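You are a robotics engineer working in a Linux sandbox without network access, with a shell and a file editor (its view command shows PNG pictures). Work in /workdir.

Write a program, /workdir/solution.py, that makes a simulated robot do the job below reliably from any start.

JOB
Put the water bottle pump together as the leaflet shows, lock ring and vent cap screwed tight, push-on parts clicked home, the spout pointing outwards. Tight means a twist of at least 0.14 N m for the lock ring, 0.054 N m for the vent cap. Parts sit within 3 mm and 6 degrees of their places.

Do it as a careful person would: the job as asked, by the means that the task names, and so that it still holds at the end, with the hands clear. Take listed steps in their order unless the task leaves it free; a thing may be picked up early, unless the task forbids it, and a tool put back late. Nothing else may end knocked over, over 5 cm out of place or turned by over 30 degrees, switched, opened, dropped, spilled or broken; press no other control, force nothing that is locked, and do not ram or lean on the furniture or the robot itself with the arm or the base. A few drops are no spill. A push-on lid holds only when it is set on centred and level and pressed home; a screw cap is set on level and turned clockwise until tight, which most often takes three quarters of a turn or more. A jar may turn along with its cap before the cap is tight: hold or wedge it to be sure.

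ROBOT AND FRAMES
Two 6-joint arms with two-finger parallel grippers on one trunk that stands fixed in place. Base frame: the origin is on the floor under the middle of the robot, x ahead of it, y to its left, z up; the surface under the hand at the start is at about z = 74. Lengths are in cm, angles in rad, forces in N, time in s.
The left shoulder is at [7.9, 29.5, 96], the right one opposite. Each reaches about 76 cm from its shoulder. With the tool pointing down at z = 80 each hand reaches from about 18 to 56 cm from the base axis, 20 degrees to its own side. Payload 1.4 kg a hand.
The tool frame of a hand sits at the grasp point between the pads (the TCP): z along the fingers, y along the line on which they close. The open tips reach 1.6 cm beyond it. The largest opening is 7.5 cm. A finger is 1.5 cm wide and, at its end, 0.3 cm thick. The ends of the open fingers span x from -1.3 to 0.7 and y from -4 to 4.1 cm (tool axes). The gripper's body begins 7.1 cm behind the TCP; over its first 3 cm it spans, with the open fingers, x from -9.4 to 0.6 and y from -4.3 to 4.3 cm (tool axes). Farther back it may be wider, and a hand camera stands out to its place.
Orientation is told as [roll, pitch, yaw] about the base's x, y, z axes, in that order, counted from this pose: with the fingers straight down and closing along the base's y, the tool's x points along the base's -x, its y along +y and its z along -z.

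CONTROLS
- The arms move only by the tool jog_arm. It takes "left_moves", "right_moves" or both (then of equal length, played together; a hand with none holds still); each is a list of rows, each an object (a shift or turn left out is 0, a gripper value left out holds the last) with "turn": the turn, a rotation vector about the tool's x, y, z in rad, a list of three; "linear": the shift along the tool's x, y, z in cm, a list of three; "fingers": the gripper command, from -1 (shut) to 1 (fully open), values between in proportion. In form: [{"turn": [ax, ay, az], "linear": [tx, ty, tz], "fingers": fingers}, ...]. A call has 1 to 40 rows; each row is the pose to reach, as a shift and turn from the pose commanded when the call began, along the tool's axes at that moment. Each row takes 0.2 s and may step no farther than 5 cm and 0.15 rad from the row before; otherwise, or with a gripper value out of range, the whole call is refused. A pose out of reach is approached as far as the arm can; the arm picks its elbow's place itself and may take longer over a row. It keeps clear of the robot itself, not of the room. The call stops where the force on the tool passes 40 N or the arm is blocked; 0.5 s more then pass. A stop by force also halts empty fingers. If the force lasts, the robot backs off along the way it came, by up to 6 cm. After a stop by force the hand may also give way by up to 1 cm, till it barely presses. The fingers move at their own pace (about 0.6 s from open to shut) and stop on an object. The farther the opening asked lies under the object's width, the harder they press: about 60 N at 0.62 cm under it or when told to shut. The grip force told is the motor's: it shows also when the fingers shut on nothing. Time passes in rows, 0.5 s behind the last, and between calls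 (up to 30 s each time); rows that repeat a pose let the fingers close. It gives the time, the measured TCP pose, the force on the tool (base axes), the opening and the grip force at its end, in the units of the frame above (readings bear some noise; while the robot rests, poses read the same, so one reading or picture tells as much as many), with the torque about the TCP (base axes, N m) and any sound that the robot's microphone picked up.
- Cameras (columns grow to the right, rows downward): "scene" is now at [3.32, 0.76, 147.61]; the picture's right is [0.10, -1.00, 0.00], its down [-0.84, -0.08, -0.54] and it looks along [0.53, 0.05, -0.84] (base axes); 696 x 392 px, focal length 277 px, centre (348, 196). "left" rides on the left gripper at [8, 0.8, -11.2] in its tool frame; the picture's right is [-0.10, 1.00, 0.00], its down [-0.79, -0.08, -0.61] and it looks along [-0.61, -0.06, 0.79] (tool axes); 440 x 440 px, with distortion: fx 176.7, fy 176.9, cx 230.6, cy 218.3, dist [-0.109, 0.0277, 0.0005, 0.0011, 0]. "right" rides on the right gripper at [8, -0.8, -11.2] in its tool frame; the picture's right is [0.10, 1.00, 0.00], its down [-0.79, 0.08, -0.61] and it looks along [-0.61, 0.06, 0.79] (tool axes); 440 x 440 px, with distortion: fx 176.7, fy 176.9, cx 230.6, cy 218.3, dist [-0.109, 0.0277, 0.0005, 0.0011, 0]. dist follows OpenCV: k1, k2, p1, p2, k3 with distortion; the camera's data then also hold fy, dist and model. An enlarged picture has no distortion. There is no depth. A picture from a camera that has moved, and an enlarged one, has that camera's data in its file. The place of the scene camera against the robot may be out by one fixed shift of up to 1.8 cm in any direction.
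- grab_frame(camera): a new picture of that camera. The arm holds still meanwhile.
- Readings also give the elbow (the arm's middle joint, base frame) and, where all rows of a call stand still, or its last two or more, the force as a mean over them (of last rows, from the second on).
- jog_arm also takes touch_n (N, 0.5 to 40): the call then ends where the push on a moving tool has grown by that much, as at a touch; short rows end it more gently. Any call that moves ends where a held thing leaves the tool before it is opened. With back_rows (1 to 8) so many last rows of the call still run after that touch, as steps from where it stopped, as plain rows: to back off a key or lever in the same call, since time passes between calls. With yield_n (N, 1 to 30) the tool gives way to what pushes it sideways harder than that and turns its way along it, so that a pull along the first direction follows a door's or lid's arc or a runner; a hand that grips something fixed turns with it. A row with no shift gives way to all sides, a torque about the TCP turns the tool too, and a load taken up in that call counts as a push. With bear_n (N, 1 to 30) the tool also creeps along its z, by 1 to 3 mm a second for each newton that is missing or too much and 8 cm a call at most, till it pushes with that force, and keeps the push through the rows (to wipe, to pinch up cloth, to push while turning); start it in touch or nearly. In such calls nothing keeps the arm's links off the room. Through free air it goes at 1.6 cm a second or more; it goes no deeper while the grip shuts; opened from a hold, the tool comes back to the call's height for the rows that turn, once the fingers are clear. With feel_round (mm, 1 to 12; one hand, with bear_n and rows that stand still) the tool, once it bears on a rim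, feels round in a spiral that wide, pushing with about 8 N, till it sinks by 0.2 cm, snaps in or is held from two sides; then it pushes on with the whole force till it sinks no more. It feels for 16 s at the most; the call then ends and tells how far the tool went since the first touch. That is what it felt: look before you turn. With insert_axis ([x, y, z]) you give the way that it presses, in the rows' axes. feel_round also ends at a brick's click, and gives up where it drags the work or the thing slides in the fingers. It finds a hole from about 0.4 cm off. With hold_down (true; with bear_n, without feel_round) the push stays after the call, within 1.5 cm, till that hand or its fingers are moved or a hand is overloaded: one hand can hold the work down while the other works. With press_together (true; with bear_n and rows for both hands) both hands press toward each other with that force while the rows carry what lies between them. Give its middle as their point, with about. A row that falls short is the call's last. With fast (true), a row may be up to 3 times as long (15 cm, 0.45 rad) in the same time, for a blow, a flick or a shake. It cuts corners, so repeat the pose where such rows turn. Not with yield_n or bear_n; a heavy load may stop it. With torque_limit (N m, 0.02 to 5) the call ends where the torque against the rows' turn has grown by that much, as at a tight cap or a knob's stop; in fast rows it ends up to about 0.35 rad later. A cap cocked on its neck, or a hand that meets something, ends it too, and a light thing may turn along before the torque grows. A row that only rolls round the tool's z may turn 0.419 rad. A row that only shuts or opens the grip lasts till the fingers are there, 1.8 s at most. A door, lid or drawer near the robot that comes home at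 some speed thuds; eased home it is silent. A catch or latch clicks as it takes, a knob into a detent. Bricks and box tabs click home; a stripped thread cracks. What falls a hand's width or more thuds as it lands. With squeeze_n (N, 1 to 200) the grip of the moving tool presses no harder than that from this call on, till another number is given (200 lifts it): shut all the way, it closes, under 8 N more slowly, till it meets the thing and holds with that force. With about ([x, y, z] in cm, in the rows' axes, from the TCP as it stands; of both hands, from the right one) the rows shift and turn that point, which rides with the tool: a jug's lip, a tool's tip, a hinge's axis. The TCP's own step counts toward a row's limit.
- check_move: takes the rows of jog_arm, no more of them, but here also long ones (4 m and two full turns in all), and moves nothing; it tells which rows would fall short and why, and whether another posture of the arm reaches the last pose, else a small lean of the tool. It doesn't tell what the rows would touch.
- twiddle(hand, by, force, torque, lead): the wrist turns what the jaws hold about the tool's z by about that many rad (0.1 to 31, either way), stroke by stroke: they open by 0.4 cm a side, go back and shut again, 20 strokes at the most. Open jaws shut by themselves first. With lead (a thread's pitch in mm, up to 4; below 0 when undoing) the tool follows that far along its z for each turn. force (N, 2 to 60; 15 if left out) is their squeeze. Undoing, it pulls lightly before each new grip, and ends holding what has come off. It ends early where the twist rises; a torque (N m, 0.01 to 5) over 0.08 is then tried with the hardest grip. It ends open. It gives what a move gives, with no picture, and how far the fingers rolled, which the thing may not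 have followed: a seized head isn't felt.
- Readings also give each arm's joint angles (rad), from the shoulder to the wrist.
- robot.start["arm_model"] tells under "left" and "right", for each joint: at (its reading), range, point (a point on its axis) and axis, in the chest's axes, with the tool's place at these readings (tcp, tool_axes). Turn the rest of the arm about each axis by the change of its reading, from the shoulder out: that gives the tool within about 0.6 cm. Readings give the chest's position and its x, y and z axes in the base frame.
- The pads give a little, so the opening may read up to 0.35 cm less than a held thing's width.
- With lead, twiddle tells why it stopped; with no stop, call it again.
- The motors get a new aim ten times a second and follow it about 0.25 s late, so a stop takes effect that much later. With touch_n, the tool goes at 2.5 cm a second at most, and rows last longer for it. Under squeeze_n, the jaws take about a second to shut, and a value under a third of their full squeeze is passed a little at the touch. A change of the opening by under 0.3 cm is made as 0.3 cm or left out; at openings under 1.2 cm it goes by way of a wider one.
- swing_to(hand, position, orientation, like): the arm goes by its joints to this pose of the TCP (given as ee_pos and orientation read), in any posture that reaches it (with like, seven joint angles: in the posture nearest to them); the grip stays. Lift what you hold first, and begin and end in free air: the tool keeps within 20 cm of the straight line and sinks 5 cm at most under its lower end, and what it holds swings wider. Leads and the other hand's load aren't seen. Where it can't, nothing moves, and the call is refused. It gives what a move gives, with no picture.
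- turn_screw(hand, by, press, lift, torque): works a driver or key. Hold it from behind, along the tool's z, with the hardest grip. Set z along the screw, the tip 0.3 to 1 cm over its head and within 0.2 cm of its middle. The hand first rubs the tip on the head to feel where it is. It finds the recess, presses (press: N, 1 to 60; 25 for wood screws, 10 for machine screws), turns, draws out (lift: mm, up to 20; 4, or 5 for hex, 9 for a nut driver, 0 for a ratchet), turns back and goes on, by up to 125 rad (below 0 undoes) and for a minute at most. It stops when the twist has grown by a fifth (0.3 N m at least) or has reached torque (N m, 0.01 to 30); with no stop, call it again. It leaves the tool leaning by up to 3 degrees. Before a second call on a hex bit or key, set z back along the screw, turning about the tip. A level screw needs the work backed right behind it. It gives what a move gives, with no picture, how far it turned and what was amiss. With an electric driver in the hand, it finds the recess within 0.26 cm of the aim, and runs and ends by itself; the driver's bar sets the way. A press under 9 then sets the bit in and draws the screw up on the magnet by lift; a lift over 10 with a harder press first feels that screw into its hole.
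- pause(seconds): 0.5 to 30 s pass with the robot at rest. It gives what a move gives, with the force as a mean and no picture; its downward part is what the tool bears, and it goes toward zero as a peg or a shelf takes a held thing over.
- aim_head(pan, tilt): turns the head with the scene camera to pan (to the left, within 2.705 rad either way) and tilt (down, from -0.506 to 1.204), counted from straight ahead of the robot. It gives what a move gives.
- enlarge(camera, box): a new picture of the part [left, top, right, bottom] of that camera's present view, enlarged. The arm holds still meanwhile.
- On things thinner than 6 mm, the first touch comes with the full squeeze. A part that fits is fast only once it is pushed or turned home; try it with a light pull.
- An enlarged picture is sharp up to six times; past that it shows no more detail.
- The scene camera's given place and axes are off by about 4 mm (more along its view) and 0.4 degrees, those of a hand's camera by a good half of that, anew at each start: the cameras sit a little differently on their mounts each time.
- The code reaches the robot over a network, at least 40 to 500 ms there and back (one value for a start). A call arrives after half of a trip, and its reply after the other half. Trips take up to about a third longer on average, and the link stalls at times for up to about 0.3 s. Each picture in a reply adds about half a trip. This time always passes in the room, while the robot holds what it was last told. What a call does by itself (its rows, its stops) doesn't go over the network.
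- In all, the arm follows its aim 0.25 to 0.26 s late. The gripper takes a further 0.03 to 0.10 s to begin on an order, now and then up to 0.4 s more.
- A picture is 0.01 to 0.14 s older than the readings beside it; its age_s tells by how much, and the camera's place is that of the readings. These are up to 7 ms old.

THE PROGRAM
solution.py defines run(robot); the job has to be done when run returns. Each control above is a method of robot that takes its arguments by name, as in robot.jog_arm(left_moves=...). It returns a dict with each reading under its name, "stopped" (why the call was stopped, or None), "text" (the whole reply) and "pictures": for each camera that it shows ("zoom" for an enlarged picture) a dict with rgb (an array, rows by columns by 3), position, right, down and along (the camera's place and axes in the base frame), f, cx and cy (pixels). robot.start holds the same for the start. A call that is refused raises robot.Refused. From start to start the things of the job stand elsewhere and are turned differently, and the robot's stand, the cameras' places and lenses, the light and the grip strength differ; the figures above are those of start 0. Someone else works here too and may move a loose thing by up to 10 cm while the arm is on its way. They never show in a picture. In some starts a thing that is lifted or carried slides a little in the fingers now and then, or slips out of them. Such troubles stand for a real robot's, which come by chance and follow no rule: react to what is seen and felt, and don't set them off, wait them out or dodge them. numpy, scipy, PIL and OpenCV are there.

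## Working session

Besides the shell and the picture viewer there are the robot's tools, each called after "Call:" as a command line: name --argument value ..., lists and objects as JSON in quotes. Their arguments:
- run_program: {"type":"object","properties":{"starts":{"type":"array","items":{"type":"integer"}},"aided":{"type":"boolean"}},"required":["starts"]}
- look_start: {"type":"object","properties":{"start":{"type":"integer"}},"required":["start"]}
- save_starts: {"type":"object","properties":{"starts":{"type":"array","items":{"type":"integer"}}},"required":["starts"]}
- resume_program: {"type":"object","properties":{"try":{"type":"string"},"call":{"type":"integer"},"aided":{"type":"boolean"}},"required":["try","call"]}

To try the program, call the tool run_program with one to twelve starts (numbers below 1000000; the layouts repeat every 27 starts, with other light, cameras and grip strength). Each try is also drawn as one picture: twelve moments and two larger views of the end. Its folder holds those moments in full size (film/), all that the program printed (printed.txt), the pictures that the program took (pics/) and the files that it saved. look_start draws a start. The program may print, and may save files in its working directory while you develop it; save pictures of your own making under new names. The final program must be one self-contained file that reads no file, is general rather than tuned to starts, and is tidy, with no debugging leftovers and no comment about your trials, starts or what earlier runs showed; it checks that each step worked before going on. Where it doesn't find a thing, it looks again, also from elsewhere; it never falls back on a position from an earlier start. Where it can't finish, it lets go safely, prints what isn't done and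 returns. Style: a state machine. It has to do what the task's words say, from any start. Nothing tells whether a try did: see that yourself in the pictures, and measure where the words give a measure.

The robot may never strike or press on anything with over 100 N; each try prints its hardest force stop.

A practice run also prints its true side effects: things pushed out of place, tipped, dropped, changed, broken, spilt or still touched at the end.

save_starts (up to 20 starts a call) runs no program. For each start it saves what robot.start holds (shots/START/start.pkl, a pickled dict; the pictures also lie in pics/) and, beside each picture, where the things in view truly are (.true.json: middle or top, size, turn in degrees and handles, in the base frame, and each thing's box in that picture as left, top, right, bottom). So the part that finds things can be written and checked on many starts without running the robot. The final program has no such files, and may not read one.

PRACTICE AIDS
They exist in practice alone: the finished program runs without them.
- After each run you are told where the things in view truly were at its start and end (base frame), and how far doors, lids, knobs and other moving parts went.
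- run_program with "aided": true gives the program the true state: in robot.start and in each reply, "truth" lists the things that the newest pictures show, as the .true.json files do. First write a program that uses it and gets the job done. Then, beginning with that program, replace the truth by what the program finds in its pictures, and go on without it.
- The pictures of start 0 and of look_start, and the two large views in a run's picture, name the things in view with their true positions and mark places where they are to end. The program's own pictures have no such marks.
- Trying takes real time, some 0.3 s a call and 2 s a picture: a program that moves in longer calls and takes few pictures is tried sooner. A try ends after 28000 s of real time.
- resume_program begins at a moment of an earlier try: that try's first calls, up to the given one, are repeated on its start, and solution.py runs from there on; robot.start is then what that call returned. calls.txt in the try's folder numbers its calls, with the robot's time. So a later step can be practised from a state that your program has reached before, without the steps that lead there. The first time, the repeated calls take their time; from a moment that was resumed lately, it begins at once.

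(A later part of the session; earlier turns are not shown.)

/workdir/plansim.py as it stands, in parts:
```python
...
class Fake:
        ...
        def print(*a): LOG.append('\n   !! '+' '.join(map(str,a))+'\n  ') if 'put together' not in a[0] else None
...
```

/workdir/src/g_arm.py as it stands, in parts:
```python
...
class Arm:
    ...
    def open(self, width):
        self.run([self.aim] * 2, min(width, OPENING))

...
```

Call:
run_program --starts '[1,2,3]'

```text
start 1: the program ran to its end; ended at 311 s after 213 calls; force stops 0; side effects: pump ball is still touched; picture: runs/032_start1/film.png
truly, at the start (base frame, cm): pump body middle [45.3, -16.1, 76.9], turned 131.0 degrees; seal ring middle [64.8, 40.1, 74.4], turned 133.0 degrees; valve ball middle [43.4, 19.9, 75.2], turned -92.0 degrees; bellows middle [41.9, 27.5, 77.6], turned -28.0 degrees; valve cage middle [36.7, 13.2, 75.3], turned -28.0 degrees; lock ring middle [60.0, 15.1, 74.9], turned 115.0 degrees; vent cap middle [57.4, -8.0, 74.8], turned 135.0 degrees; riser pipe middle [40.8, -4.0, 74.8], turned -178.0 degrees; spout middle [44.9, 7.3, 74.8], turned -85.0 degrees; press top middle [51.9, 3.5, 75.0], turned 115.0 degrees; new lamp disc middle [42.0, -45.0, 74.9], turned -90.0 degrees; small dish middle [43.4, 19.9, 74.5], turned -92.0 degrees; frosted lens middle [52.0, -42.0, 74.8], turned -90.0 degrees
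truly, at the end (base frame, cm): pump body middle [45.3, -16.1, 76.9], turned 132.0 degrees; seal ring middle [45.4, -16.2, 78.4], turned 109.0 degrees; valve ball middle [59.7, 8.6, 92.1], turned -96.0 degrees; bellows middle [41.9, 27.5, 77.6], turned -28.0 degrees; valve cage middle [36.7, 13.2, 75.3], turned -28.0 degrees; lock ring middle [60.0, 15.1, 74.9], turned 115.0 degrees; vent cap middle [57.4, -8.0, 74.8], turned 135.0 degrees; riser pipe middle [40.8, -4.0, 74.8], turned -178.0 degrees; spout middle [44.9, 7.3, 74.8], turned -85.0 degrees; press top middle [51.9, 3.5, 75.0], turned 115.0 degrees; small dish middle [43.4, 19.9, 74.5], turned -92.0 degrees; leaflet middle [79.4, -8.0, 87.3], turned -100.0 degrees; new lamp disc middle [42.0, -45.0, 74.9], turned -90.0 degrees; frosted lens middle [52.0, -42.0, 74.8], turned -90.0 degrees; spot lamp base middle [49.0, -60.0, 76.9], turned -90.0 degrees; pump carton middle [85.0, 38.0, 81.5], turned -76.0 degrees
fit: the left arm stopped: stopped in row 40 (left hand): the arm was blocked; the commanded pose is now the measured one
recover: the left arm stopped: stopped in row 18 (left hand): the arm was blocked; the commanded pose is now the measured one
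recover: the left arm stopped: stopped in row 17 (left hand): the arm was blocked; the commanded pose is now the measured one
recover: the left arm stopped: short by 0.5 cm and 0.017 rad
EXC py", line 2248, in work
    state = state() if self.visits <= PATIENCE else self.give_up()
            ~~~~~^^
  File "solution.py", line 2475, in g
    if D.troubles.count(D.troubles[-1])>TROUBLES: raise TooLong()
                                                  ^^^^^^^^^^^^^^^
<run_path>.TooLong

start 2: the program ran to its end; ended at 2059 s after 1265 calls; force stops 0; side effects: pump body is still touched; picture: runs/032_start2/film.png
truly, at the start (base frame, cm): pump body middle [59.3, -0.4, 76.9], turned 102.0 degrees; seal ring middle [55.3, 11.7, 74.4], turned -98.0 degrees; valve ball middle [54.3, 23.1, 75.2], turned -122.0 degrees; bellows middle [46.8, 14.8, 77.6], turned 107.0 degrees; valve cage middle [51.2, 32.0, 75.3], turned -119.0 degrees; lock ring middle [63.9, 14.5, 74.9], turned 25.0 degrees; vent cap middle [49.9, -2.4, 74.8], turned -100.0 degrees; riser pipe middle [58.4, -19.9, 74.8], turned -77.0 degrees; spout middle [36.7, 16.2, 74.8], turned -124.0 degrees; press top middle [40.3, -17.3, 75.0], turned 116.0 degrees; new lamp disc middle [42.0, -45.0, 74.9], turned -90.0 degrees; small dish middle [54.3, 23.1, 74.5], turned -122.0 degrees; frosted lens middle [52.0, -42.0, 74.8], turned -90.0 degrees; spot lamp base middle [49.0, -60.0, 76.9], turned -90.0 degrees; burnt lamp disc middle [38.0, -70.0, 74.9], turned -90.0 degrees; reflector middle [60.0, -48.0, 75.2], turned -90.0 degrees
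truly, at the end (base frame, cm): pump body middle [38.9, -7.1, 76.9], turned 110.0 degrees; valve ball middle [39.0, -7.2, 79.8], turned -167.0 degrees; bellows middle [39.0, -7.2, 82.4], turned 69.0 degrees; valve cage middle [39.0, -7.2, 80.1], turned -99.0 degrees; lock ring middle [38.9, -7.2, 79.3], turned 45.0 degrees; vent cap middle [49.9, -2.4, 74.8], turned -100.0 degrees; riser pipe middle [58.4, -19.9, 74.8], turned -77.0 degrees; spout middle [36.7, 16.2, 74.8], turned -124.0 degrees; press top middle [40.3, -17.3, 75.0], turned 116.0 degrees; small dish middle [54.3, 23.1, 74.5], turned -122.0 degrees; frosted lens middle [52.0, -42.0, 74.8], turned -90.0 degrees; new lamp disc middle [42.0, -45.0, 74.9], turned -90.0 degrees
fit: the lock ring catches on the bellows
fit: the lock ring catches on the bellows
tighten: the lock ring doesn't get tight
tighten: the lock ring doesn't get tight
EXC py", line 2248, in work
    state = state() if self.visits <= PATIENCE else self.give_up()
            ~~~~~^^
  File "solution.py", line 2475, in g
    if D.troubles.count(D.troubles[-1])>TROUBLES: raise TooLong()
                                                  ^^^^^^^^^^^^^^^
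<run_path>.TooLong

start 3: the program ran to its end; ended at 1221 s after 928 calls; force stops 0; side effects: none; picture: runs/032_start3/film.png
truly, at the start (base frame, cm): pump body middle [57.2, -11.5, 76.9], turned -100.0 degrees; seal ring middle [57.4, 22.6, 74.4], turned -174.0 degrees; valve ball middle [52.2, 9.3, 75.2], turned -110.0 degrees; bellows middle [47.0, -2.7, 77.6], turned -46.0 degrees; valve cage middle [41.3, 25.8, 75.3], turned -157.0 degrees; lock ring middle [39.9, 15.4, 74.9], turned 31.0 degrees; vent cap middle [50.7, -22.8, 74.8], turned 163.0 degrees; riser pipe middle [60.3, -22.4, 74.8], turned -171.0 degrees; spout middle [37.9, -19.3, 74.8], turned 53.0 degrees; press top middle [65.5, 7.8, 75.0], turned 9.0 degrees; small dish middle [52.2, 9.3, 74.5], turned -110.0 degrees
truly, at the end (base frame, cm): pump body middle [38.1, -6.6, 76.9], turned 127.0 degrees; valve ball middle [38.1, -6.7, 79.8], turned -168.0 degrees; bellows middle [38.2, -6.6, 82.4], turned -128.0 degrees; valve cage middle [38.1, -6.7, 80.1], turned -149.0 degrees; lock ring middle [38.1, -6.7, 79.3], turned -69.0 degrees; vent cap middle [50.7, -22.8, 74.8], turned 163.0 degrees; riser pipe middle [60.3, -22.4, 74.8], turned -171.0 degrees; spout middle [37.9, -19.3, 74.8], turned 53.0 degrees; press top middle [65.5, 7.8, 75.0], turned 9.0 degrees; new lamp disc middle [42.0, -55.0, 74.9], turned -90.0 degrees; frosted lens middle [52.0, -52.0, 74.8], turned -90.0 degrees
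mend: the seal ring is not where it was
fetch: the lock ring is not where it was
fit: the lock ring catches on the bellows
tighten: the lock ring doesn't get tight
fetch: no place for the pump
EXC py", line 2248, in work
    state = state() if self.visits <= PATIENCE else self.give_up()
            ~~~~~^^
  File "solution.py", line 2475, in g
    if D.troubles.count(D.troubles[-1])>TROUBLES: raise TooLong()
                                                  ^^^^^^^^^^^^^^^
<run_path>.TooLong
```

```bash
cd /workdir && for s in 1 2 3; do tail -1 runs/032_start$s/log.txt; ls -l --time-style=full-iso runs/032_start$s/log.txt runs/032_start$s/cp | sed -n '1p;6p'; done; grep -v '  fit#' runs/032_start1/log.txt | sed -n '18,200p' | cut -c1-230
```

```text
[213 311] real 179 s
-rw-r--r-- 1 agent agent 17325 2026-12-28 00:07:39.037843632 +0000 runs/032_start1/log.txt
-rw-r--r-- 1 agent agent 1386454 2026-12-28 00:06:20.199505392 +0000 128_survey.pkl
[1265 2059] real 2040 s
-rw-r--r-- 1 agent agent 54813 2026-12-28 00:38:39.885911644 +0000 runs/032_start2/log.txt
-rw-r--r-- 1 agent agent 1386481 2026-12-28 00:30:26.374244564 +0000 1094_survey.pkl
[928 1221] real 1060 s
-rw-r--r-- 1 agent agent 49041 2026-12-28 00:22:19.813875823 +0000 runs/032_start3/log.txt
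-rw-r--r-- 1 agent agent 1386488 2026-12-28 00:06:26.386656624 +0000 135_mend.pkl
[49 58] STATE fetch seal ring real 32
[49 58]  station seal ring -> right
[49 58]  move seal ring  
[49 58]  take seal ring left 0.60
[53 68]   hover l 1 calls; miss [-0.    0.04 -0.  ] [-0.1 -0.3 -0.2] up 26 lag [  4  25  -8 -11  15   8]
[59 80]   hover l 5 calls; miss [-0.02  0.16 -0.  ] [ 0.1 -0.6  0.3] up 25 lag [ 3 24 -9 -8 15  8]
[61 82]   descend [-0.02 -0.14 -0.19 -0.14  0.8  -0.19] F [-6. -1.  3. -5.  4. -9.]
[63 86]  put_down left 
[68 97]   hover l 2 calls; miss [-0.12  0.15  0.11] [-0.1  0.5 -0. ] up 21 lag [  2  18 -14 -13  12  -9]
[71 100]   descend [ 0.24 -0.26  0.11 -0.19 -0.78  0.01] F [-4.  5.  7.  3. 20. -1.]
[73 103] STATE survey seal ring real 52
[81 106] STATE fetch seal ring real 56
[81 106]  station seal ring -> right
[81 106]  take seal ring right 0.00
[86 119]   hover r 2 calls; miss [-0.06 -0.25  0.11] [-0.1  0.6  0. ] up 28 lag [  2  30 -21   3  15  10]
[91 129]   hover r 4 calls; miss [-0.04 -0.14  0.06] [ 0.  -0.  -0.2] up 25 lag [  2  21 -10   2  15   9]
[92 130]   descend [ 0.1   0.19  0.03  0.07 -0.08  0.17] F [-4. -4.  3.  5.  8.  7.]
[94 134] STATE fit seal ring real 65
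[95 137]  land right 
[105 155]   hover r 7 calls; miss [ 0.19  0.03 -0.08] [ 0.5 -0.3 -0.1] up 21 lag [ 4 20 -2 -4 14 -8]
[111 162]   hover r 2 calls; miss [-0.01 -0.05  0.01] [-0.2  0.3  0. ] up 35 lag [ 3 27  4  5 13  7]
[117 172]   hover r 4 calls; miss [-0.03  0.08  0.  ] [-0.1  0.3  0.3] up 27 lag [ 5 20  2 -1 13  5]
[119 172]   hover r 0 calls; miss [-0.05  0.07  0.01] [-0.1  0.4  0.4] up 26 lag [ 5 20  2 -1 13  5]
[120 174]   descend [-0.02 -0.05  0.01 -0.01 -0.23 -0.41] F [-2. -2.  2.  5.  6.  1.]
[120 174]  leave right
[121 175] STATE check seal ring real 96
[126 177]  inspect right seal ring -> True
[126 177]  off seat 0.07 -0.01 0.014 clicked False
[126 177] STATE advance seal ring real 99
[128 182]  let_go
[128 182] STATE survey valve ball real 100
[134 182] STATE fetch valve ball real 104
[134 182]  station valve ball -> right
[134 182]  take valve ball left 0.60
[139 195]   hover l 2 calls; miss [0.03 0.18 0.02] [ 0.1 -0.   0.2] up 31 lag [  0  21 -18 -10 -15  -9]
[147 211]   hover l 7 calls; miss [-0.02  0.09  0.03] [ 0.1 -0.4 -0.1] up 29 lag [  1  18 -12 -15 -10  -6]
[148 212]   descend [-0.02  0.01 -0.18 -0.03  0.54  0.23] F [-4.  2.  4.  7.  6.  5.]
[150 216] STATE fit valve ball real 115
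[151 219]  land left 
[156 226]   hover l 2 calls; miss [-0.03  0.01  0.01] [-0.3 -0.4  0.2] up 33 lag [  4  28 -14  -9 -13  -4]
[164 237]   hover l 4 calls; miss [-0.03  0.03  0.01] [-0.  -0.1 -0.3] up 38 lag [  5  27 -11  -8  10   4]
[173 256]   hover l 7 calls; miss [-0.01  0.13  0.03] [ 0.5  0.3 -0.1] up 25 lag [  5  18 -42  19  12   5]
[181 282]    REPLY jog_arm stopped in row 40 (left hand): the arm was blocked; the commanded pose is now the measured one stops so far: 1 | stopped in row 40 (left hand): the arm was blocked; the commanded pose is now the measured
[181 282] TROUBLE Setback('the left arm stopped: stopped in row 40 (left hand): the arm was blocked; the commanded pose is now the measured one') run < set_joints < hover < hover_ < land < set_on < fit
[181 282] STATE recover valve ball real 153
[181 282]  let_go
[187 282]  put_away left
[187 282]  put_down left 
[188 285]    REPLY swing_to None stops so far: 1
[189 290]    REPLY jog_arm stopped in row 18 (left hand): the arm was blocked; the commanded pose is now the measured one stops so far: 2 | stopped in row 18 (left hand): the arm was blocked; the commanded pose is now the measured
[189 290] TROUBLE Setback('the left arm stopped: stopped in row 18 (left hand): the arm was blocked; the commanded pose is now the measured one') run < follow < travel < put_down < put_away < recover
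[189 290] STATE recover valve ball real 159
[189 290]  let_go
[195 290]  put_away left
[195 290]  put_down left 
[196 293]    REPLY swing_to None stops so far: 2
[197 298]    REPLY jog_arm stopped in row 17 (left hand): the arm was blocked; the commanded pose is now the measured one stops so far: 3 | stopped in row 17 (left hand): the arm was blocked; the commanded pose is now the measured
[197 298] TROUBLE Setback('the left arm stopped: stopped in row 17 (left hand): the arm was blocked; the commanded pose is now the measured one') run < follow < travel < put_down < put_away < recover
[197 298] STATE recover valve ball real 166
[197 298]  let_go
[203 298]  put_away left
[203 298]  put_down left 
[204 301]    REPLY swing_to None stops so far: 3
[205 303]    REPLY jog_arm None left hand out of reach, approached as far as the arm can: row 4 (row 4: joint 3 at its end (1 is at the shoulder); short by 0.5 cm and 0.017 rad) | stops so far: 3
[205 303] TROUBLE Setback('the left arm stopped: short by 0.5 cm and 0.017 rad') run < follow < travel < put_down < put_away < recover
[205 303] STATE recover valve ball real 171
[205 303]  let_go
[211 303]  put_away left
[211 303]  put_down left 
[212 306]    REPLY swing_to None stops so far: 3
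[213 311]    REPLY jog_arm stopped in row 17 (left hand): the arm was blocked; the commanded pose is now the measured one stops so far: 4 | stopped in row 17 (left hand): the arm was blocked; the commanded pose is now the measured
[213 311] TROUBLE Setback('the left arm stopped: stopped in row 17 (left hand): the arm was blocked; the commanded pose is now the measured one') run < follow < travel < put_down < put_away < recover
[213 311] Traceback (most recent call last):
  File "solution.py", line 2470, in g
    try: r=fn(self)
           ~~^^^^^^
  File "solution.py", line 2358, in recover
    self.put_away(arm)
    ~~~~~~~~~~~~~^^^^^
  File "solution.py", line 2425, in g
    r=fn(self,*a,**k)
  File "solution.py", line 1819, in put_away
    self.put_down(arm, found[1])
    ~~~~~~~~~~~~~^^^^^^^^^^^^^^^
  File "solution.py", line 2425, in g
    r=fn(self,*a,**k)
  File "solution.py", line 1700, in put_down
    self.travel(arm, arm.joints_for(grasp.above(place @ grasp.tool), 0.03))
    ~~~~~~~~~~~^^^^^^^^^^^^^^^^^^^^^^^^^^^^^^^^^^^^^^^^^^^^^^^^^^^^^^^^^^^^
  File "solution.py", line 1572, in travel
    arm.follow(self.room(arm).route(goal, max(arm.width, width or 0), carried), width)
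    ~~~~~~~~~~^^^^^^^^^^^^^^^^^^^^^^^^^^^^^^^^^^^^^^^^^^^^^^^^^^^^^^^^^^^^^^^^^^^^^^^^
  File "solution.py", line 939, in follow
    self.run(aims, width, **options)
    ~~~~~~~~^^^^^^^^^^^^^^^^^^^^^^^^
  File "solution.py", line 917, in run
    raise Setback(f"the {self.side} arm stopped: {trouble}")
<run_path>.Setback: the left arm stopped: stopped in row 17 (left hand): the arm was blocked; the commanded pose is now the measured one

During handling of the above exception, another exception occurred:

Traceback (most recent call last):
  File "solution.py", line 2486, in dev_run
    try: fn(robot)
         ~~^^^^^^^
  File "solution.py", line 2490, in main
    def main(robot): _run(robot)
                     ~~~~^^^^^^^
  File "solution.py", line 2377, in run
    job.work(job.wake)
    ~~~~~~~~^^^^^^^^^^
  File "solution.py", line 2248, in work
    state = state() if self.visits <= PATIENCE else self.give_up()
            ~~~~~^^
  File "solution.py", line 2475, in g
    if D.troubles.count(D.troubles[-1])>TROUBLES: raise TooLong()
                                                  ^^^^^^^^^^^^^^^
<run_path>.TooLong

[213 311] real 179 s
```

View /workdir/runs/032_start1/film.png

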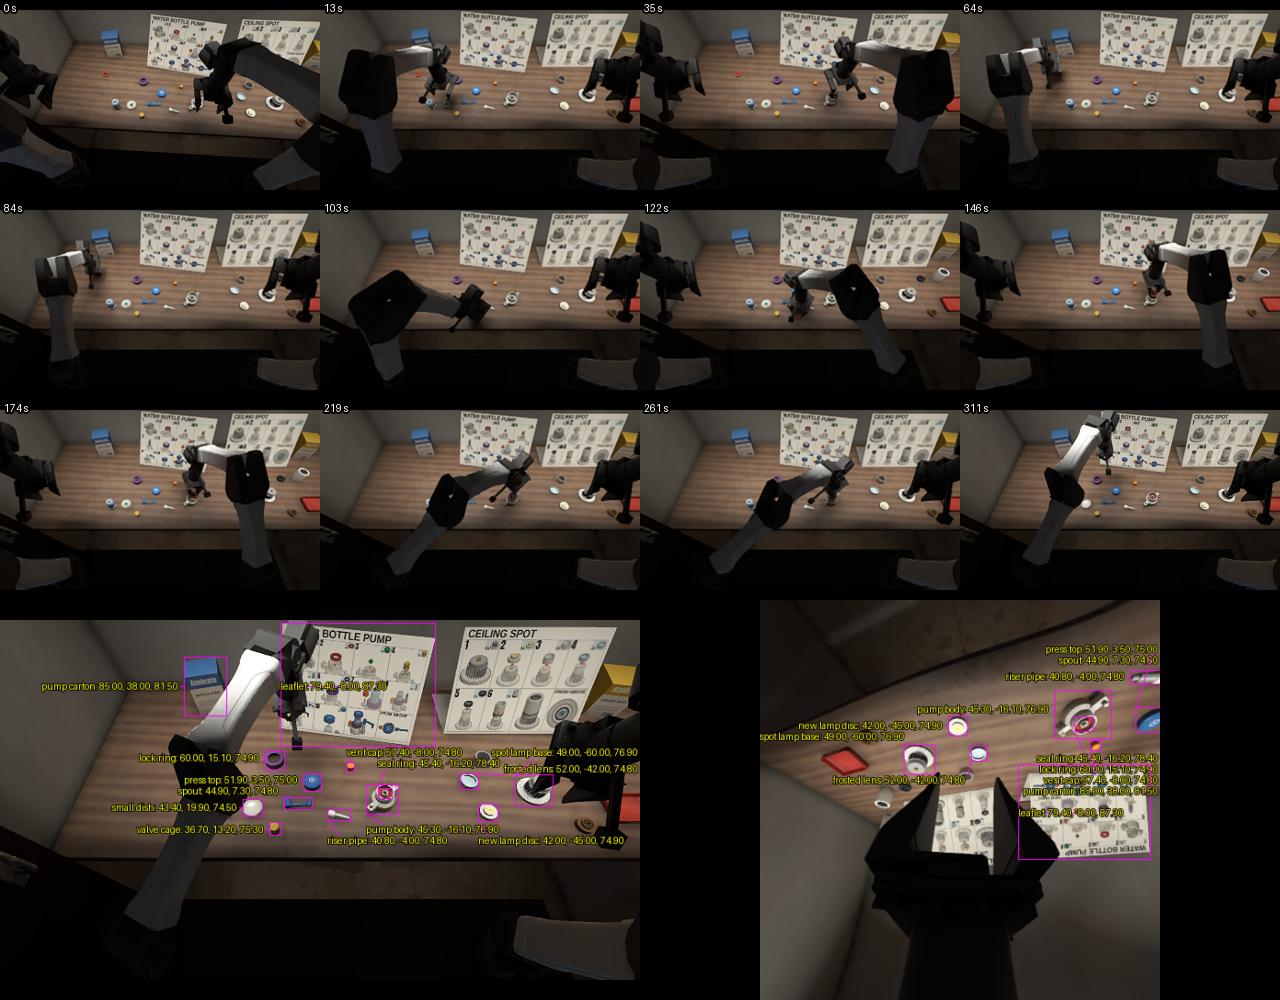

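```bash
cd /workdir && python - <<'EOF'
import pickle,numpy as np
np.set_printoptions(precision=3,suppress=True,linewidth=200)
for n,name,k,r,arms in pickle.load(open('runs/032_start1/rec.pkl','rb')):
    if 150<=n<=213: aim,q,T=arms[0]; print(n,name[:5],'aim',aim,'q',q,'raw',np.array(r['left_joint angles']))
EOF
grep -E '^\[(15[0-9]|16[0-9]|17[0-9]) ' runs/032_start1/log.txt | grep 'fit#' | cut -c1-120
```

```text
150 jog_a aim [0.389 0.333 2.257 0.091 1.936 0.665] q [0.376 0.36  2.243 0.059 1.913 0.651] raw [0.377 0.361 0.    2.241 0.059 1.915 0.653]
151 jog_a aim [ 0.861  1.079  0.803  0.686  1.494 -0.037] q [ 0.859  1.032  0.845  0.641  1.516 -0.011] raw [ 0.859  1.035  0.     0.84   0.644  1.515 -0.012]
154 jog_a aim [ 0.85   1.108  0.811  0.597  1.486 -0.026] q [ 0.856  1.074  0.842  0.622  1.504 -0.021] raw [ 0.855  1.077  0.     0.838  0.627  1.503 -0.021]
155 jog_a aim [ 0.858  1.108  0.811  0.577  1.486 -0.026] q [ 0.854  1.08   0.826  0.584  1.498 -0.022] raw [ 0.853  1.08   0.     0.824  0.585  1.497 -0.023]
156 jog_a aim [ 0.858  1.108  0.811  0.594  1.486 -0.026] q [ 0.854  1.081  0.826  0.604  1.498 -0.022] raw [ 0.853  1.082  0.     0.824  0.606  1.496 -0.023]
161 jog_a aim [ 0.87   1.108  0.811  0.61   1.538 -0.022] q [ 0.864  1.082  0.822  0.611  1.525 -0.027] raw [ 0.864  1.084  0.     0.819  0.613  1.525 -0.026]
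162 jog_a aim [ 0.87   1.108  0.811  0.618  1.538 -0.022] q [ 0.864  1.082  0.823  0.614  1.524 -0.027] raw [ 0.864  1.084  0.     0.82   0.616  1.525 -0.026]
163 jog_a aim [ 0.871  1.108  0.811  0.622  1.538 -0.022] q [ 0.865  1.08   0.826  0.632  1.524 -0.027] raw [ 0.866  1.084  0.     0.819  0.637  1.525 -0.026]
164 jog_a aim [ 0.871  1.108  0.811  0.613  1.538 -0.022] q [ 0.865  1.082  0.822  0.621  1.528 -0.026] raw [ 0.866  1.084  0.     0.819  0.621  1.527 -0.026]
167 jog_a aim [ 0.871  1.296  0.44   0.906  1.541 -0.023] q [ 0.866  1.259  0.494  0.878  1.527 -0.027] raw [ 0.866  1.264  0.     0.485  0.883  1.529 -0.028]
168 jog_a aim [ 0.871  1.272  0.44   0.877  1.541 -0.023] q [ 0.865  1.285  0.366  0.896  1.528 -0.028] raw [ 0.866  1.288  0.     0.36   0.899  1.529 -0.028]
169 jog_a aim [ 0.871  1.316  0.44   0.94   1.541 -0.023] q [ 0.866  1.29   0.439  0.937  1.529 -0.027] raw [ 0.866  1.292  0.     0.435  0.939  1.529 -0.028]
170 jog_a aim [ 0.871  1.289  0.44   0.903  1.541 -0.023] q [ 0.866  1.272  0.471  0.889  1.53  -0.027] raw [ 0.866  1.279  0.     0.457  0.897  1.529 -0.028]
171 jog_a aim [ 0.871  1.271  0.44   0.903  1.541 -0.023] q [ 0.866  1.251  0.48   0.897  1.53  -0.027] raw [ 0.866  1.253  0.     0.475  0.899  1.531 -0.026]
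172 jog_a aim [ 0.87   1.271  0.44   0.886  1.541 -0.023] q [ 0.866  1.258  0.46   0.881  1.531 -0.027] raw [ 0.866  1.26   0.     0.456  0.883  1.529 -0.026]
173 jog_a aim [ 0.87   1.271  0.44   0.897  1.541 -0.023] q [ 0.866  1.252  0.483  0.878  1.529 -0.027] raw [ 0.866  1.26   0.     0.466  0.888  1.529 -0.026]
176 jog_a aim [ 0.872  1.581 -0.168  1.256  1.553 -0.008] q [ 0.866  1.149  0.671  0.834  1.542 -0.015] raw [ 0.866  1.154  0.     0.661  0.84   1.543 -0.014]
177 jog_a aim [ 0.873  1.283  0.485  0.922  1.551 -0.007] q [ 0.867  1.245  0.519  0.912  1.537 -0.013] raw [ 0.867  1.248  0.     0.515  0.913  1.536 -0.014]
178 jog_a aim [ 0.873  1.369  0.301  1.013  1.553 -0.007] q [ 0.867  1.333  0.355  0.988  1.544 -0.015] raw [ 0.867  1.339  0.     0.342  0.995  1.545 -0.014]
179 jog_a aim [ 0.873  1.3    0.438  0.946  1.55  -0.006] q [ 0.867  1.25   0.494  0.927  1.543 -0.011] raw [ 0.867  1.253  0.     0.487  0.93   1.543 -0.012]
180 jog_a aim [ 0.873  1.492  0.059  1.141  1.548 -0.007] q [ 0.868  1.281  0.459  0.931  1.543 -0.013] raw [ 0.867  1.283  0.     0.454  0.934  1.543 -0.014]
181 jog_a aim [ 0.865 -0.174  2.015  0.131  1.527 -0.007] q [ 0.871  0.515  0.016  1.435  1.529 -0.031] raw [ 0.871  0.515  0.     0.016  1.435  1.529 -0.031]
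188 swing aim [ 0.871  0.515  0.016  1.435  1.529 -0.031] q [ 0.871  0.499  0.037  1.419  1.529 -0.031] raw [ 0.871  0.499  0.     0.037  1.419  1.529 -0.031]
189 jog_a aim [0.376 0.323 2.249 0.044 1.929 0.654] q [0.494 1.215 0.01  1.515 1.822 0.517] raw [0.494 1.215 0.    0.01  1.515 1.822 0.517]
196 swing aim [0.494 1.215 0.01  1.515 1.822 0.517] q [0.496 1.187 0.065 1.473 1.822 0.517] raw [0.496 1.187 0.    0.065 1.473 1.822 0.517]
197 jog_a aim [0.376 0.323 2.249 0.044 1.928 0.654] q [0.457 1.236 0.031 1.421 1.85  0.576] raw [0.457 1.236 0.    0.031 1.421 1.85  0.576]
204 swing aim [0.457 1.236 0.031 1.421 1.85  0.576] q [0.457 1.232 0.122 1.401 1.85  0.576] raw [0.457 1.232 0.    0.122 1.401 1.85  0.576]
205 jog_a aim [0.376 0.323 2.249 0.044 1.928 0.654] q [0.447 1.253 0.038 1.388 1.862 0.592] raw [0.447 1.253 0.    0.038 1.388 1.862 0.592]
212 swing aim [0.447 1.253 0.038 1.388 1.862 0.592] q [0.447 1.234 0.08  1.36  1.861 0.592] raw [0.447 1.234 0.    0.08  1.36  1.861 0.592]
213 jog_a aim [0.376 0.323 2.249 0.045 1.928 0.654] q [0.428 1.267 0.026 1.347 1.876 0.616] raw [0.428 1.267 0.    0.026 1.347 1.876 0.616]
[152 219]   fit#82 l pump body 0.66 756 [-0.27 -0.52  0.42] [-0.8 -0.1  0.2]
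[153 219]   fit#83 l valve ball 0.80 57 [-0.24  0.01 -0.4 ] [-0.5 -1.3 -0.3]
[157 226]   fit#84 l pump body 0.64 722 [-0.06  0.06 -0.04] [0.1 0.  0.2]
[158 226]   fit#85 l valve ball 0.93 45 [ 0.27 -0.22  0.34] [-1.8  0.2  0.6]
[159 226]   fit#86 s pump body 0.69 642 [ 0.08 -0.04 -0.12] [-0.1  0.  -0.2]
[160 226]   fit#87 s valve ball 0.00 0 [0. 0. 0.] [0. 0. 0.]
[165 237]   fit#88 l pump body 0.63 722 [0.07 0.05 0.01] [ 0.2 -0.2 -0. ]
[166 237]   fit#89 l valve ball 0.90 48 [ 0.   -0.03 -0.06] [-0.1 -0.4 -0.1]
[174 256]   fit#90 l pump body 0.60 688 [ 0.26 -0.22  0.21] [-0.1 -0.4 -0. ]
[175 256]   fit#91 l valve ball 0.88 45 [-0.14  0.24  0.13] [1.4 2.  0.3]
```

```bash
cd /workdir && grep -vE '  fit#|let_go|  hover' runs/032_start2/log.txt | sed -n '16,400p' | cut -c1-150 | awk '/ stroke /{printf "%s ",$NF; next}{print}' | head -220
```

```text
[34 46]  parts [('ring', [56, 11]), ('dish', [55, 23]), ('ball', [55, 23]), ('cage', [52, 32]), ('ring', [65, 14]), ('cap', [50, -3]), ('top', [41, -1
[34 46] STATE survey seal ring real 24
[41 50] STATE fetch seal ring real 28
[41 50]  move pump body 
[41 50]  take pump body right 0.60
[48 66]   descend [-0.08  0.12  0.01 -0.37  0.51 -0.05] F [-3. -2.  2.  4. 12. -1.]
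[50 70]  put_down right 
[55 78]   descend [ 0.2   0.08  0.05 -0.07 -0.25 -0.09] F [-6. -5.  5.  8.  5. 14.]
[57 81]  station seal ring -> 
[57 81] STATE survey seal ring real 43
[64 84] STATE fetch seal ring real 46
[64 84]  station seal ring -> left right
[64 84]  take seal ring left 0.00
[77 110]   descend [-0.04 -0.13 -0.06  0.11 -0.03  0.42] F [-14.   4.   2.  -9.  -2.  -9.]
[79 114] STATE fit seal ring real 56
[80 118]  land left 
[115 173]   descend [-0.11 -0.   -0.38  0.29 -0.01 -0.32] F [-4.  5.  3. -3.  5. -1.]
[115 173]  leave left
[116 174] STATE check seal ring real 97
[121 176]  inspect left seal ring -> True
[121 176]  off seat 0.11 -0.06 0.012 clicked False
[121 176] STATE advance seal ring real 99
[122 181] STATE survey valve ball real 100
[127 181] STATE fetch valve ball real 103
[127 181]  station valve ball -> left right
[127 181]  take valve ball left 0.00
[137 200]   descend [ 0.02 -0.13 -0.08  0.22 -0.15 -0.21] F [-6.  0.  2. -7.  5. -2.]
[139 204] STATE fit valve ball real 112
[140 207]  land left 
[171 249]   descend [-0.07 -0.03  0.07 -0.23  0.26 -0.05] F [-9. 10.  1. -9. -2.  0.]
[171 249]  leave left
[172 250] STATE check valve ball real 140
[174 250]   NOT TINTED
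[177 253]   NOT TINTED
[177 253]  inspect left valve ball -> False
[177 253]  off seat 0.00 -0.00 0.000 clicked False
[177 253] STATE mend valve ball real 143
[179 259]  take valve ball right 0.00
[186 269]   descend [-0.01 -0.01  0.06  0.17 -0.47 -0.06] F [-6. -5.  2. 10.  5.  5.]
[188 273] STATE fit valve ball real 152
[189 274]  land right 
[204 295]   descend [-0.02 -0.02  0.01 -0.3  -0.02 -0.43] F [ -1.  -1.   2. -14.   1.  -3.]
[204 295]  leave right
[205 296] STATE check valve ball real 165
[207 296]   NOT TINTED
[210 298]  inspect right valve ball -> True
[210 298]  off seat 0.08 0.10 0.000 clicked False
[210 298] STATE advance valve ball real 167
[212 303] STATE survey valve cage real 169
[217 303] STATE fetch valve cage real 171
[217 303]  station valve cage -> left right
[217 303]  take valve cage left 0.00
[230 329]   descend [ 0.04 -0.07 -0.21  0.23  0.28  0.16] F [ -4.   0.   3. -11.   3.   2.]
[232 332] STATE fit valve cage real 182
[233 336]  land left 
[256 368]   descend [-0.15 -0.09 -0.12 -0.02  0.09  0.13] F [-8.  7.  1. -7.  1.  0.]
[258 370]  push left 
[261 376]    REPLY jog_arm None heard: snap
[262 377]  leave left
[263 379] STATE check valve cage real 213
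[268 381]  inspect left valve cage -> True
[268 381]  off seat 0.07 0.06 0.007 clicked True
[268 381] STATE advance valve cage real 216
[270 386] STATE survey bellows real 217
[275 386] STATE fetch bellows real 220
[275 386]  station bellows -> right
[275 386]  move bellows  
[275 386]  take bellows right 0.60
[284 406]   descend [-0.08  0.03 -0.17 -0.17 -0.05 -0.13] F [-9. -9.  2.  2.  2.  7.]
[286 410]  put_down right 
[293 421]   descend [ 0.77 -0.1   0.2  -0.25 -0.82 -0.28] F [-6. -0.  9. -1.  7.  6.]
[295 424] STATE survey bellows real 237
[302 427] STATE fetch bellows real 241
[302 427]  station bellows -> right
[302 427]  take bellows right 0.00
[308 437]   descend [-0.05  0.07 -0.06 -0.19  0.23 -0.22] F [ 0. -1.  3. 14.  3.  5.]
[310 441] STATE fit bellows real 247
[311 444]  land right 
[333 473]   descend [ 0.04 -0.02  0.04 -0.77  0.07 -0.2 ] F [-2. -3.  0.  8.  9. -4.]
[337 479]  leave right
[338 480] STATE check bellows real 274
[343 483]  inspect right bellows -> True
[343 483]  off seat 0.03 0.00 0.009 clicked False
[343 483] STATE advance bellows real 277
[345 488] STATE survey lock ring real 278
[350 488] STATE fetch lock ring real 281
[350 488]  station lock ring -> right
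[350 488]  move lock ring  
[350 488]  take lock ring left 0.78
[357 502]   descend [ 0.12 -0.09 -0.02 -0.14  0.06 -0.27] F [-8.  3.  3.  1. -1. 10.]
[359 505]  put_down left 
[367 519]   descend [ 0.01 -0.25  0.26 -0.21  0.1  -0.24] F [-3.  4.  5.  7.  5.  6.]
[369 522] STATE survey lock ring real 297
[376 527] STATE fetch lock ring real 301
[376 527]  station lock ring -> right
[376 527]  take lock ring right 0.00
[386 546]   descend [ 0.09  0.08 -0.02 -0.38  0.32 -0.36] F [-6. -2.  2. -7. -5.  9.]
[388 550] STATE fit lock ring real 309
[389 552]  hook right 
[389 552]  land right 
[411 583]   descend [-0.41 -0.28  0.53 -0.7   0.19 -0.06] F [-7. -6.  7. 11.  3.  5.]
[414 585]  land right 
[434 611]   descend [-0.06  0.09  0.57  0.01 -0.3  -0.01] F [-5. -3.  9.  7.  6. -4.]
[437 613]  land right 
[462 646]   descend [-0.11  0.15  0.55 -0.19 -0.03  0.73] F [-6. -5.  9. -2.  0.  7.]
[465 648]  land right 
[486 677]   descend [ 0.02  0.16  0.58  0.11 -0.37  0.26] F [-6. -6.  8. 10.  5.  9.]
[489 679]  land right 
[511 709]   descend [-0.05  0.02  0.52 -0.27  0.38  0.26] F [-4. -2.  9. 12.  4.  5.]
[514 712] TROUBLE Setback('the lock ring catches on the bellows') hook < set_on < fit
[514 712] STATE recover lock ring real 454
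[519 713]  put_away right
[519 713]  put_down right 
[526 724]   descend [ 0.01 -0.07  0.11 -0.33 -0.04 -0.37] F [-0. -2.  6. 19. -6.  5.]
[529 729] STATE survey lock ring real 465
[535 729] STATE fetch lock ring real 468
[535 729]  station lock ring -> right
[535 729]  take lock ring right 0.00
[541 739]   descend [-0.1  -0.11 -0.06 -0.32  0.75 -0.2 ] F [-5. -2.  2. 12.  6.  5.]
[543 742] STATE fit lock ring real 473
[544 746]  hook right 
[544 746]  land right 
[568 781]   descend [ 0.04  0.08  0.56 -0.06 -0.4   0.05] F [-8. -5.  7. 10.  2.  9.]
[571 783]  land right 
[592 811]   descend [-0.16  0.04  0.54 -0.49  0.33  0.08] F [-7. -6.  8.  8.  0.  6.]
[595 813]  land right 
[610 827]   descend [-0.11  0.08  0.57 -0.2   0.06  0.21] F [-4. -4. 10. -1. -2. 10.]
[613 829]  land right 
[629 846]   descend [-0.11  0.07  0.52 -0.31  0.43  0.19] F [-6. -4.  9.  4.  4. 10.]
[632 848]  land right 
[651 871]   descend [-0.06  0.15  0.55 -0.23  0.11  0.24] F [-7. -5.  8. 13.  2. 10.]
[654 873] TROUBLE Setback('the lock ring catches on the bellows') hook < set_on < fit
[654 873] STATE recover lock ring real 595
[659 875]  put_away right
[659 875]  put_down right 
[664 885]   descend [-0.11 -0.1   0.09 -0.33  0.05 -0.14] F [ 0. -1.  3.  8.  4. -5.]
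[667 890] STATE survey lock ring real 607
[673 890] STATE fetch lock ring real 610
[673 890]  station lock ring -> right
[673 890]  take lock ring right 0.00
[683 910]   descend [-0.17  0.03 -0.12 -0.63  0.69 -0.18] F [-0. -1.  2. 14.  1.  5.]
[685 913] STATE fit lock ring real 618
[686 916]  hook right 
[686 916]  land right 
[710 947]   descend [-0.31 -0.15  0.52 -0.62  0.26  0.05] F [-5. -5.  9.  7.  5.  8.]
[713 950]  land right 
[732 976]   descend [-0.22 -0.06  0.03 -0.37  0.32 -0.05] F [-2. -2.  1.  5. 11.  6.]
[738 982]  leave right
[739 983] STATE check lock ring real 677
[744 986]  inspect right lock ring -> True
[744 986]  off seat 0.05 0.99 0.014 clicked False
[744 986] STATE tighten lock ring real 680
[745 991]  hold left lock ring
[752 1004]   descend [ 0.04 -0.06  0.08 -0.13 -0.39  0.31] F [-2.  4.  3.  2.  1. -8.]
[762 1021]   descend [ 0.03  0.    0.05 -0.53  0.39 -1.44] F [ -0.  -1.   3. -11.   1.  12.]
-0.43 -0.41 -0.44 -0.43 -0.39 -0.42 -0.35 -0.45 -0.37 -0.35 -0.33 -0.48 -0.48 -0.44 -0.43 -0.32 -0.42 -0.51 -0.47 -0.39 -0.34 -0.42 -0.45 -0.63 -0.97 -1.06 -1.02 -1.01 -1.05 -1.05 -1.02 -1.06 -1.01 -1.00 -1.04 -0.99 -1.04 [909 1328] TROUBLE Setback("the lock ring doesn't get tight") screw < tighten
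[909 1328] STATE recover lock ring real 1096
[915 1342] STATE survey lock ring real 1102
[920 1342] STATE fetch lock ring real 1105
[920 1342]  station lock ring -> right
[920 1342] STATE check lock ring real 1105
[923 1347]  inspect right lock ring -> True
[923 1347]  off seat 0.04 -0.06 0.011 clicked False
[923 1347] STATE tighten lock ring real 1107
[924 1351]  hold left lock ring
[932 1366]   descend [-0.07 -0.06 -0.01 -0.09 -0.11  0.14] F [-3.  2.  4.  7.  8. -9.]
[941 1381]   descend [-0.14 -0.01 -0.06 -0.73  0.64  0.08] F [ 1. -0.  2. -8. -3. 11.]
-0.48 -1.03 -1.04 -1.03 -0.97 -1.09 -1.04 -1.00 -1.02 -1.04 -1.02 -0.83 -1.02 -1.04 -1.05 -1.00 -0.86 -1.02 -1.03 -1.02 -0.91 -1.00 -1.01 -0.98 -0.97 -1.03 -0.96 -1.02 -1.02 -1.07 -1.08 -1.00 -0.94 -1.09 -1.03 -1.01 -0.92 [1088 1691] TROUBLE Setback("the lock ring doesn't get tight") screw < tighten
[1088 1691] STATE recover lock ring real 1539
[1094 1706] STATE survey lock ring real 1546
[1099 1706] STATE fetch lock ring real 1549
[1099 1706]  station lock ring -> right
[1099 1706] STATE check lock ring real 1549
[1102 1711]  inspect right lock ring -> True
[1102 1711]  off seat 0.03 -0.00 0.009 clicked False
[1102 1711] STATE tighten lock ring real 1552
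[1103 1715]  hold left lock ring
[1110 1727]   descend [ 0.05 -0.02 -0.04  0.15  0.05  0.14] F [ -3.   3.   3.   1.   2. -12.]
[1118 1740]   descend [-0.26 -0.13 -0.4  -0.78  1.04  0.31] F [ -1.   0.   2. -11.   2.   7.]
-0.53 -1.04 -0.92 -0.95 -1.01 -1.01 -1.01 -1.06 -1.05 -1.03 -0.97 -0.94 -1.02 -0.99 -0.96 -0.91 -0.95 -1.15 -1.05 -0.99 -0.93 -0.87 -1.05 -1.00 -0.82 -0.83 -0.83 -0.83 -0.77 -0.95 -0.80 -0.83 -0.78 -0.77 -0.82 -0.77 -0.75 [1265 2059] TROUBLE Setback("the lock ring doesn't get tight") screw < tighten
[1265 2059] Traceback (most recent call last):
  File "solution.py", line 2470, in g
    try: r=fn(self)
           ~~^^^^^^
  File "solution.py", line 2306, in tighten
    self.screw(self.worker, self.part)
    ~~~~~~~~~~^^^^^^^^^^^^^^^^^^^^^^^^
  File "solution.py", line 2220, in screw
    raise Setback(f"the {kind.name} doesn't get tight")
<run_path>.Setback: the lock ring doesn't get tight

During handling of the above exception, another exception occurred:

Traceback (most recent call last):
  File "solution.py", line 2486, in dev_run
    try: fn(robot)
         ~~^^^^^^^
  File "solution.py", line 2490, in main
    def main(robot): _run(robot)
                     ~~~~^^^^^^^
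  File "solution.py", line 2377, in run
    job.work(job.wake)
    ~~~~~~~~^^^^^^^^^^
  File "solution.py", line 2248, in work
    state = state() if self.visits <= PATIENCE else self.give_up()
            ~~~~~^^
  File "solution.py", line 2475, in g
    if D.troubles.count(D.troubles[-1])>TROUBLES: raise TooLong()
                                                  ^^^^^^^^^^^^^^^
<run_path>.TooLong

[1265 2059] real 2040 s
```

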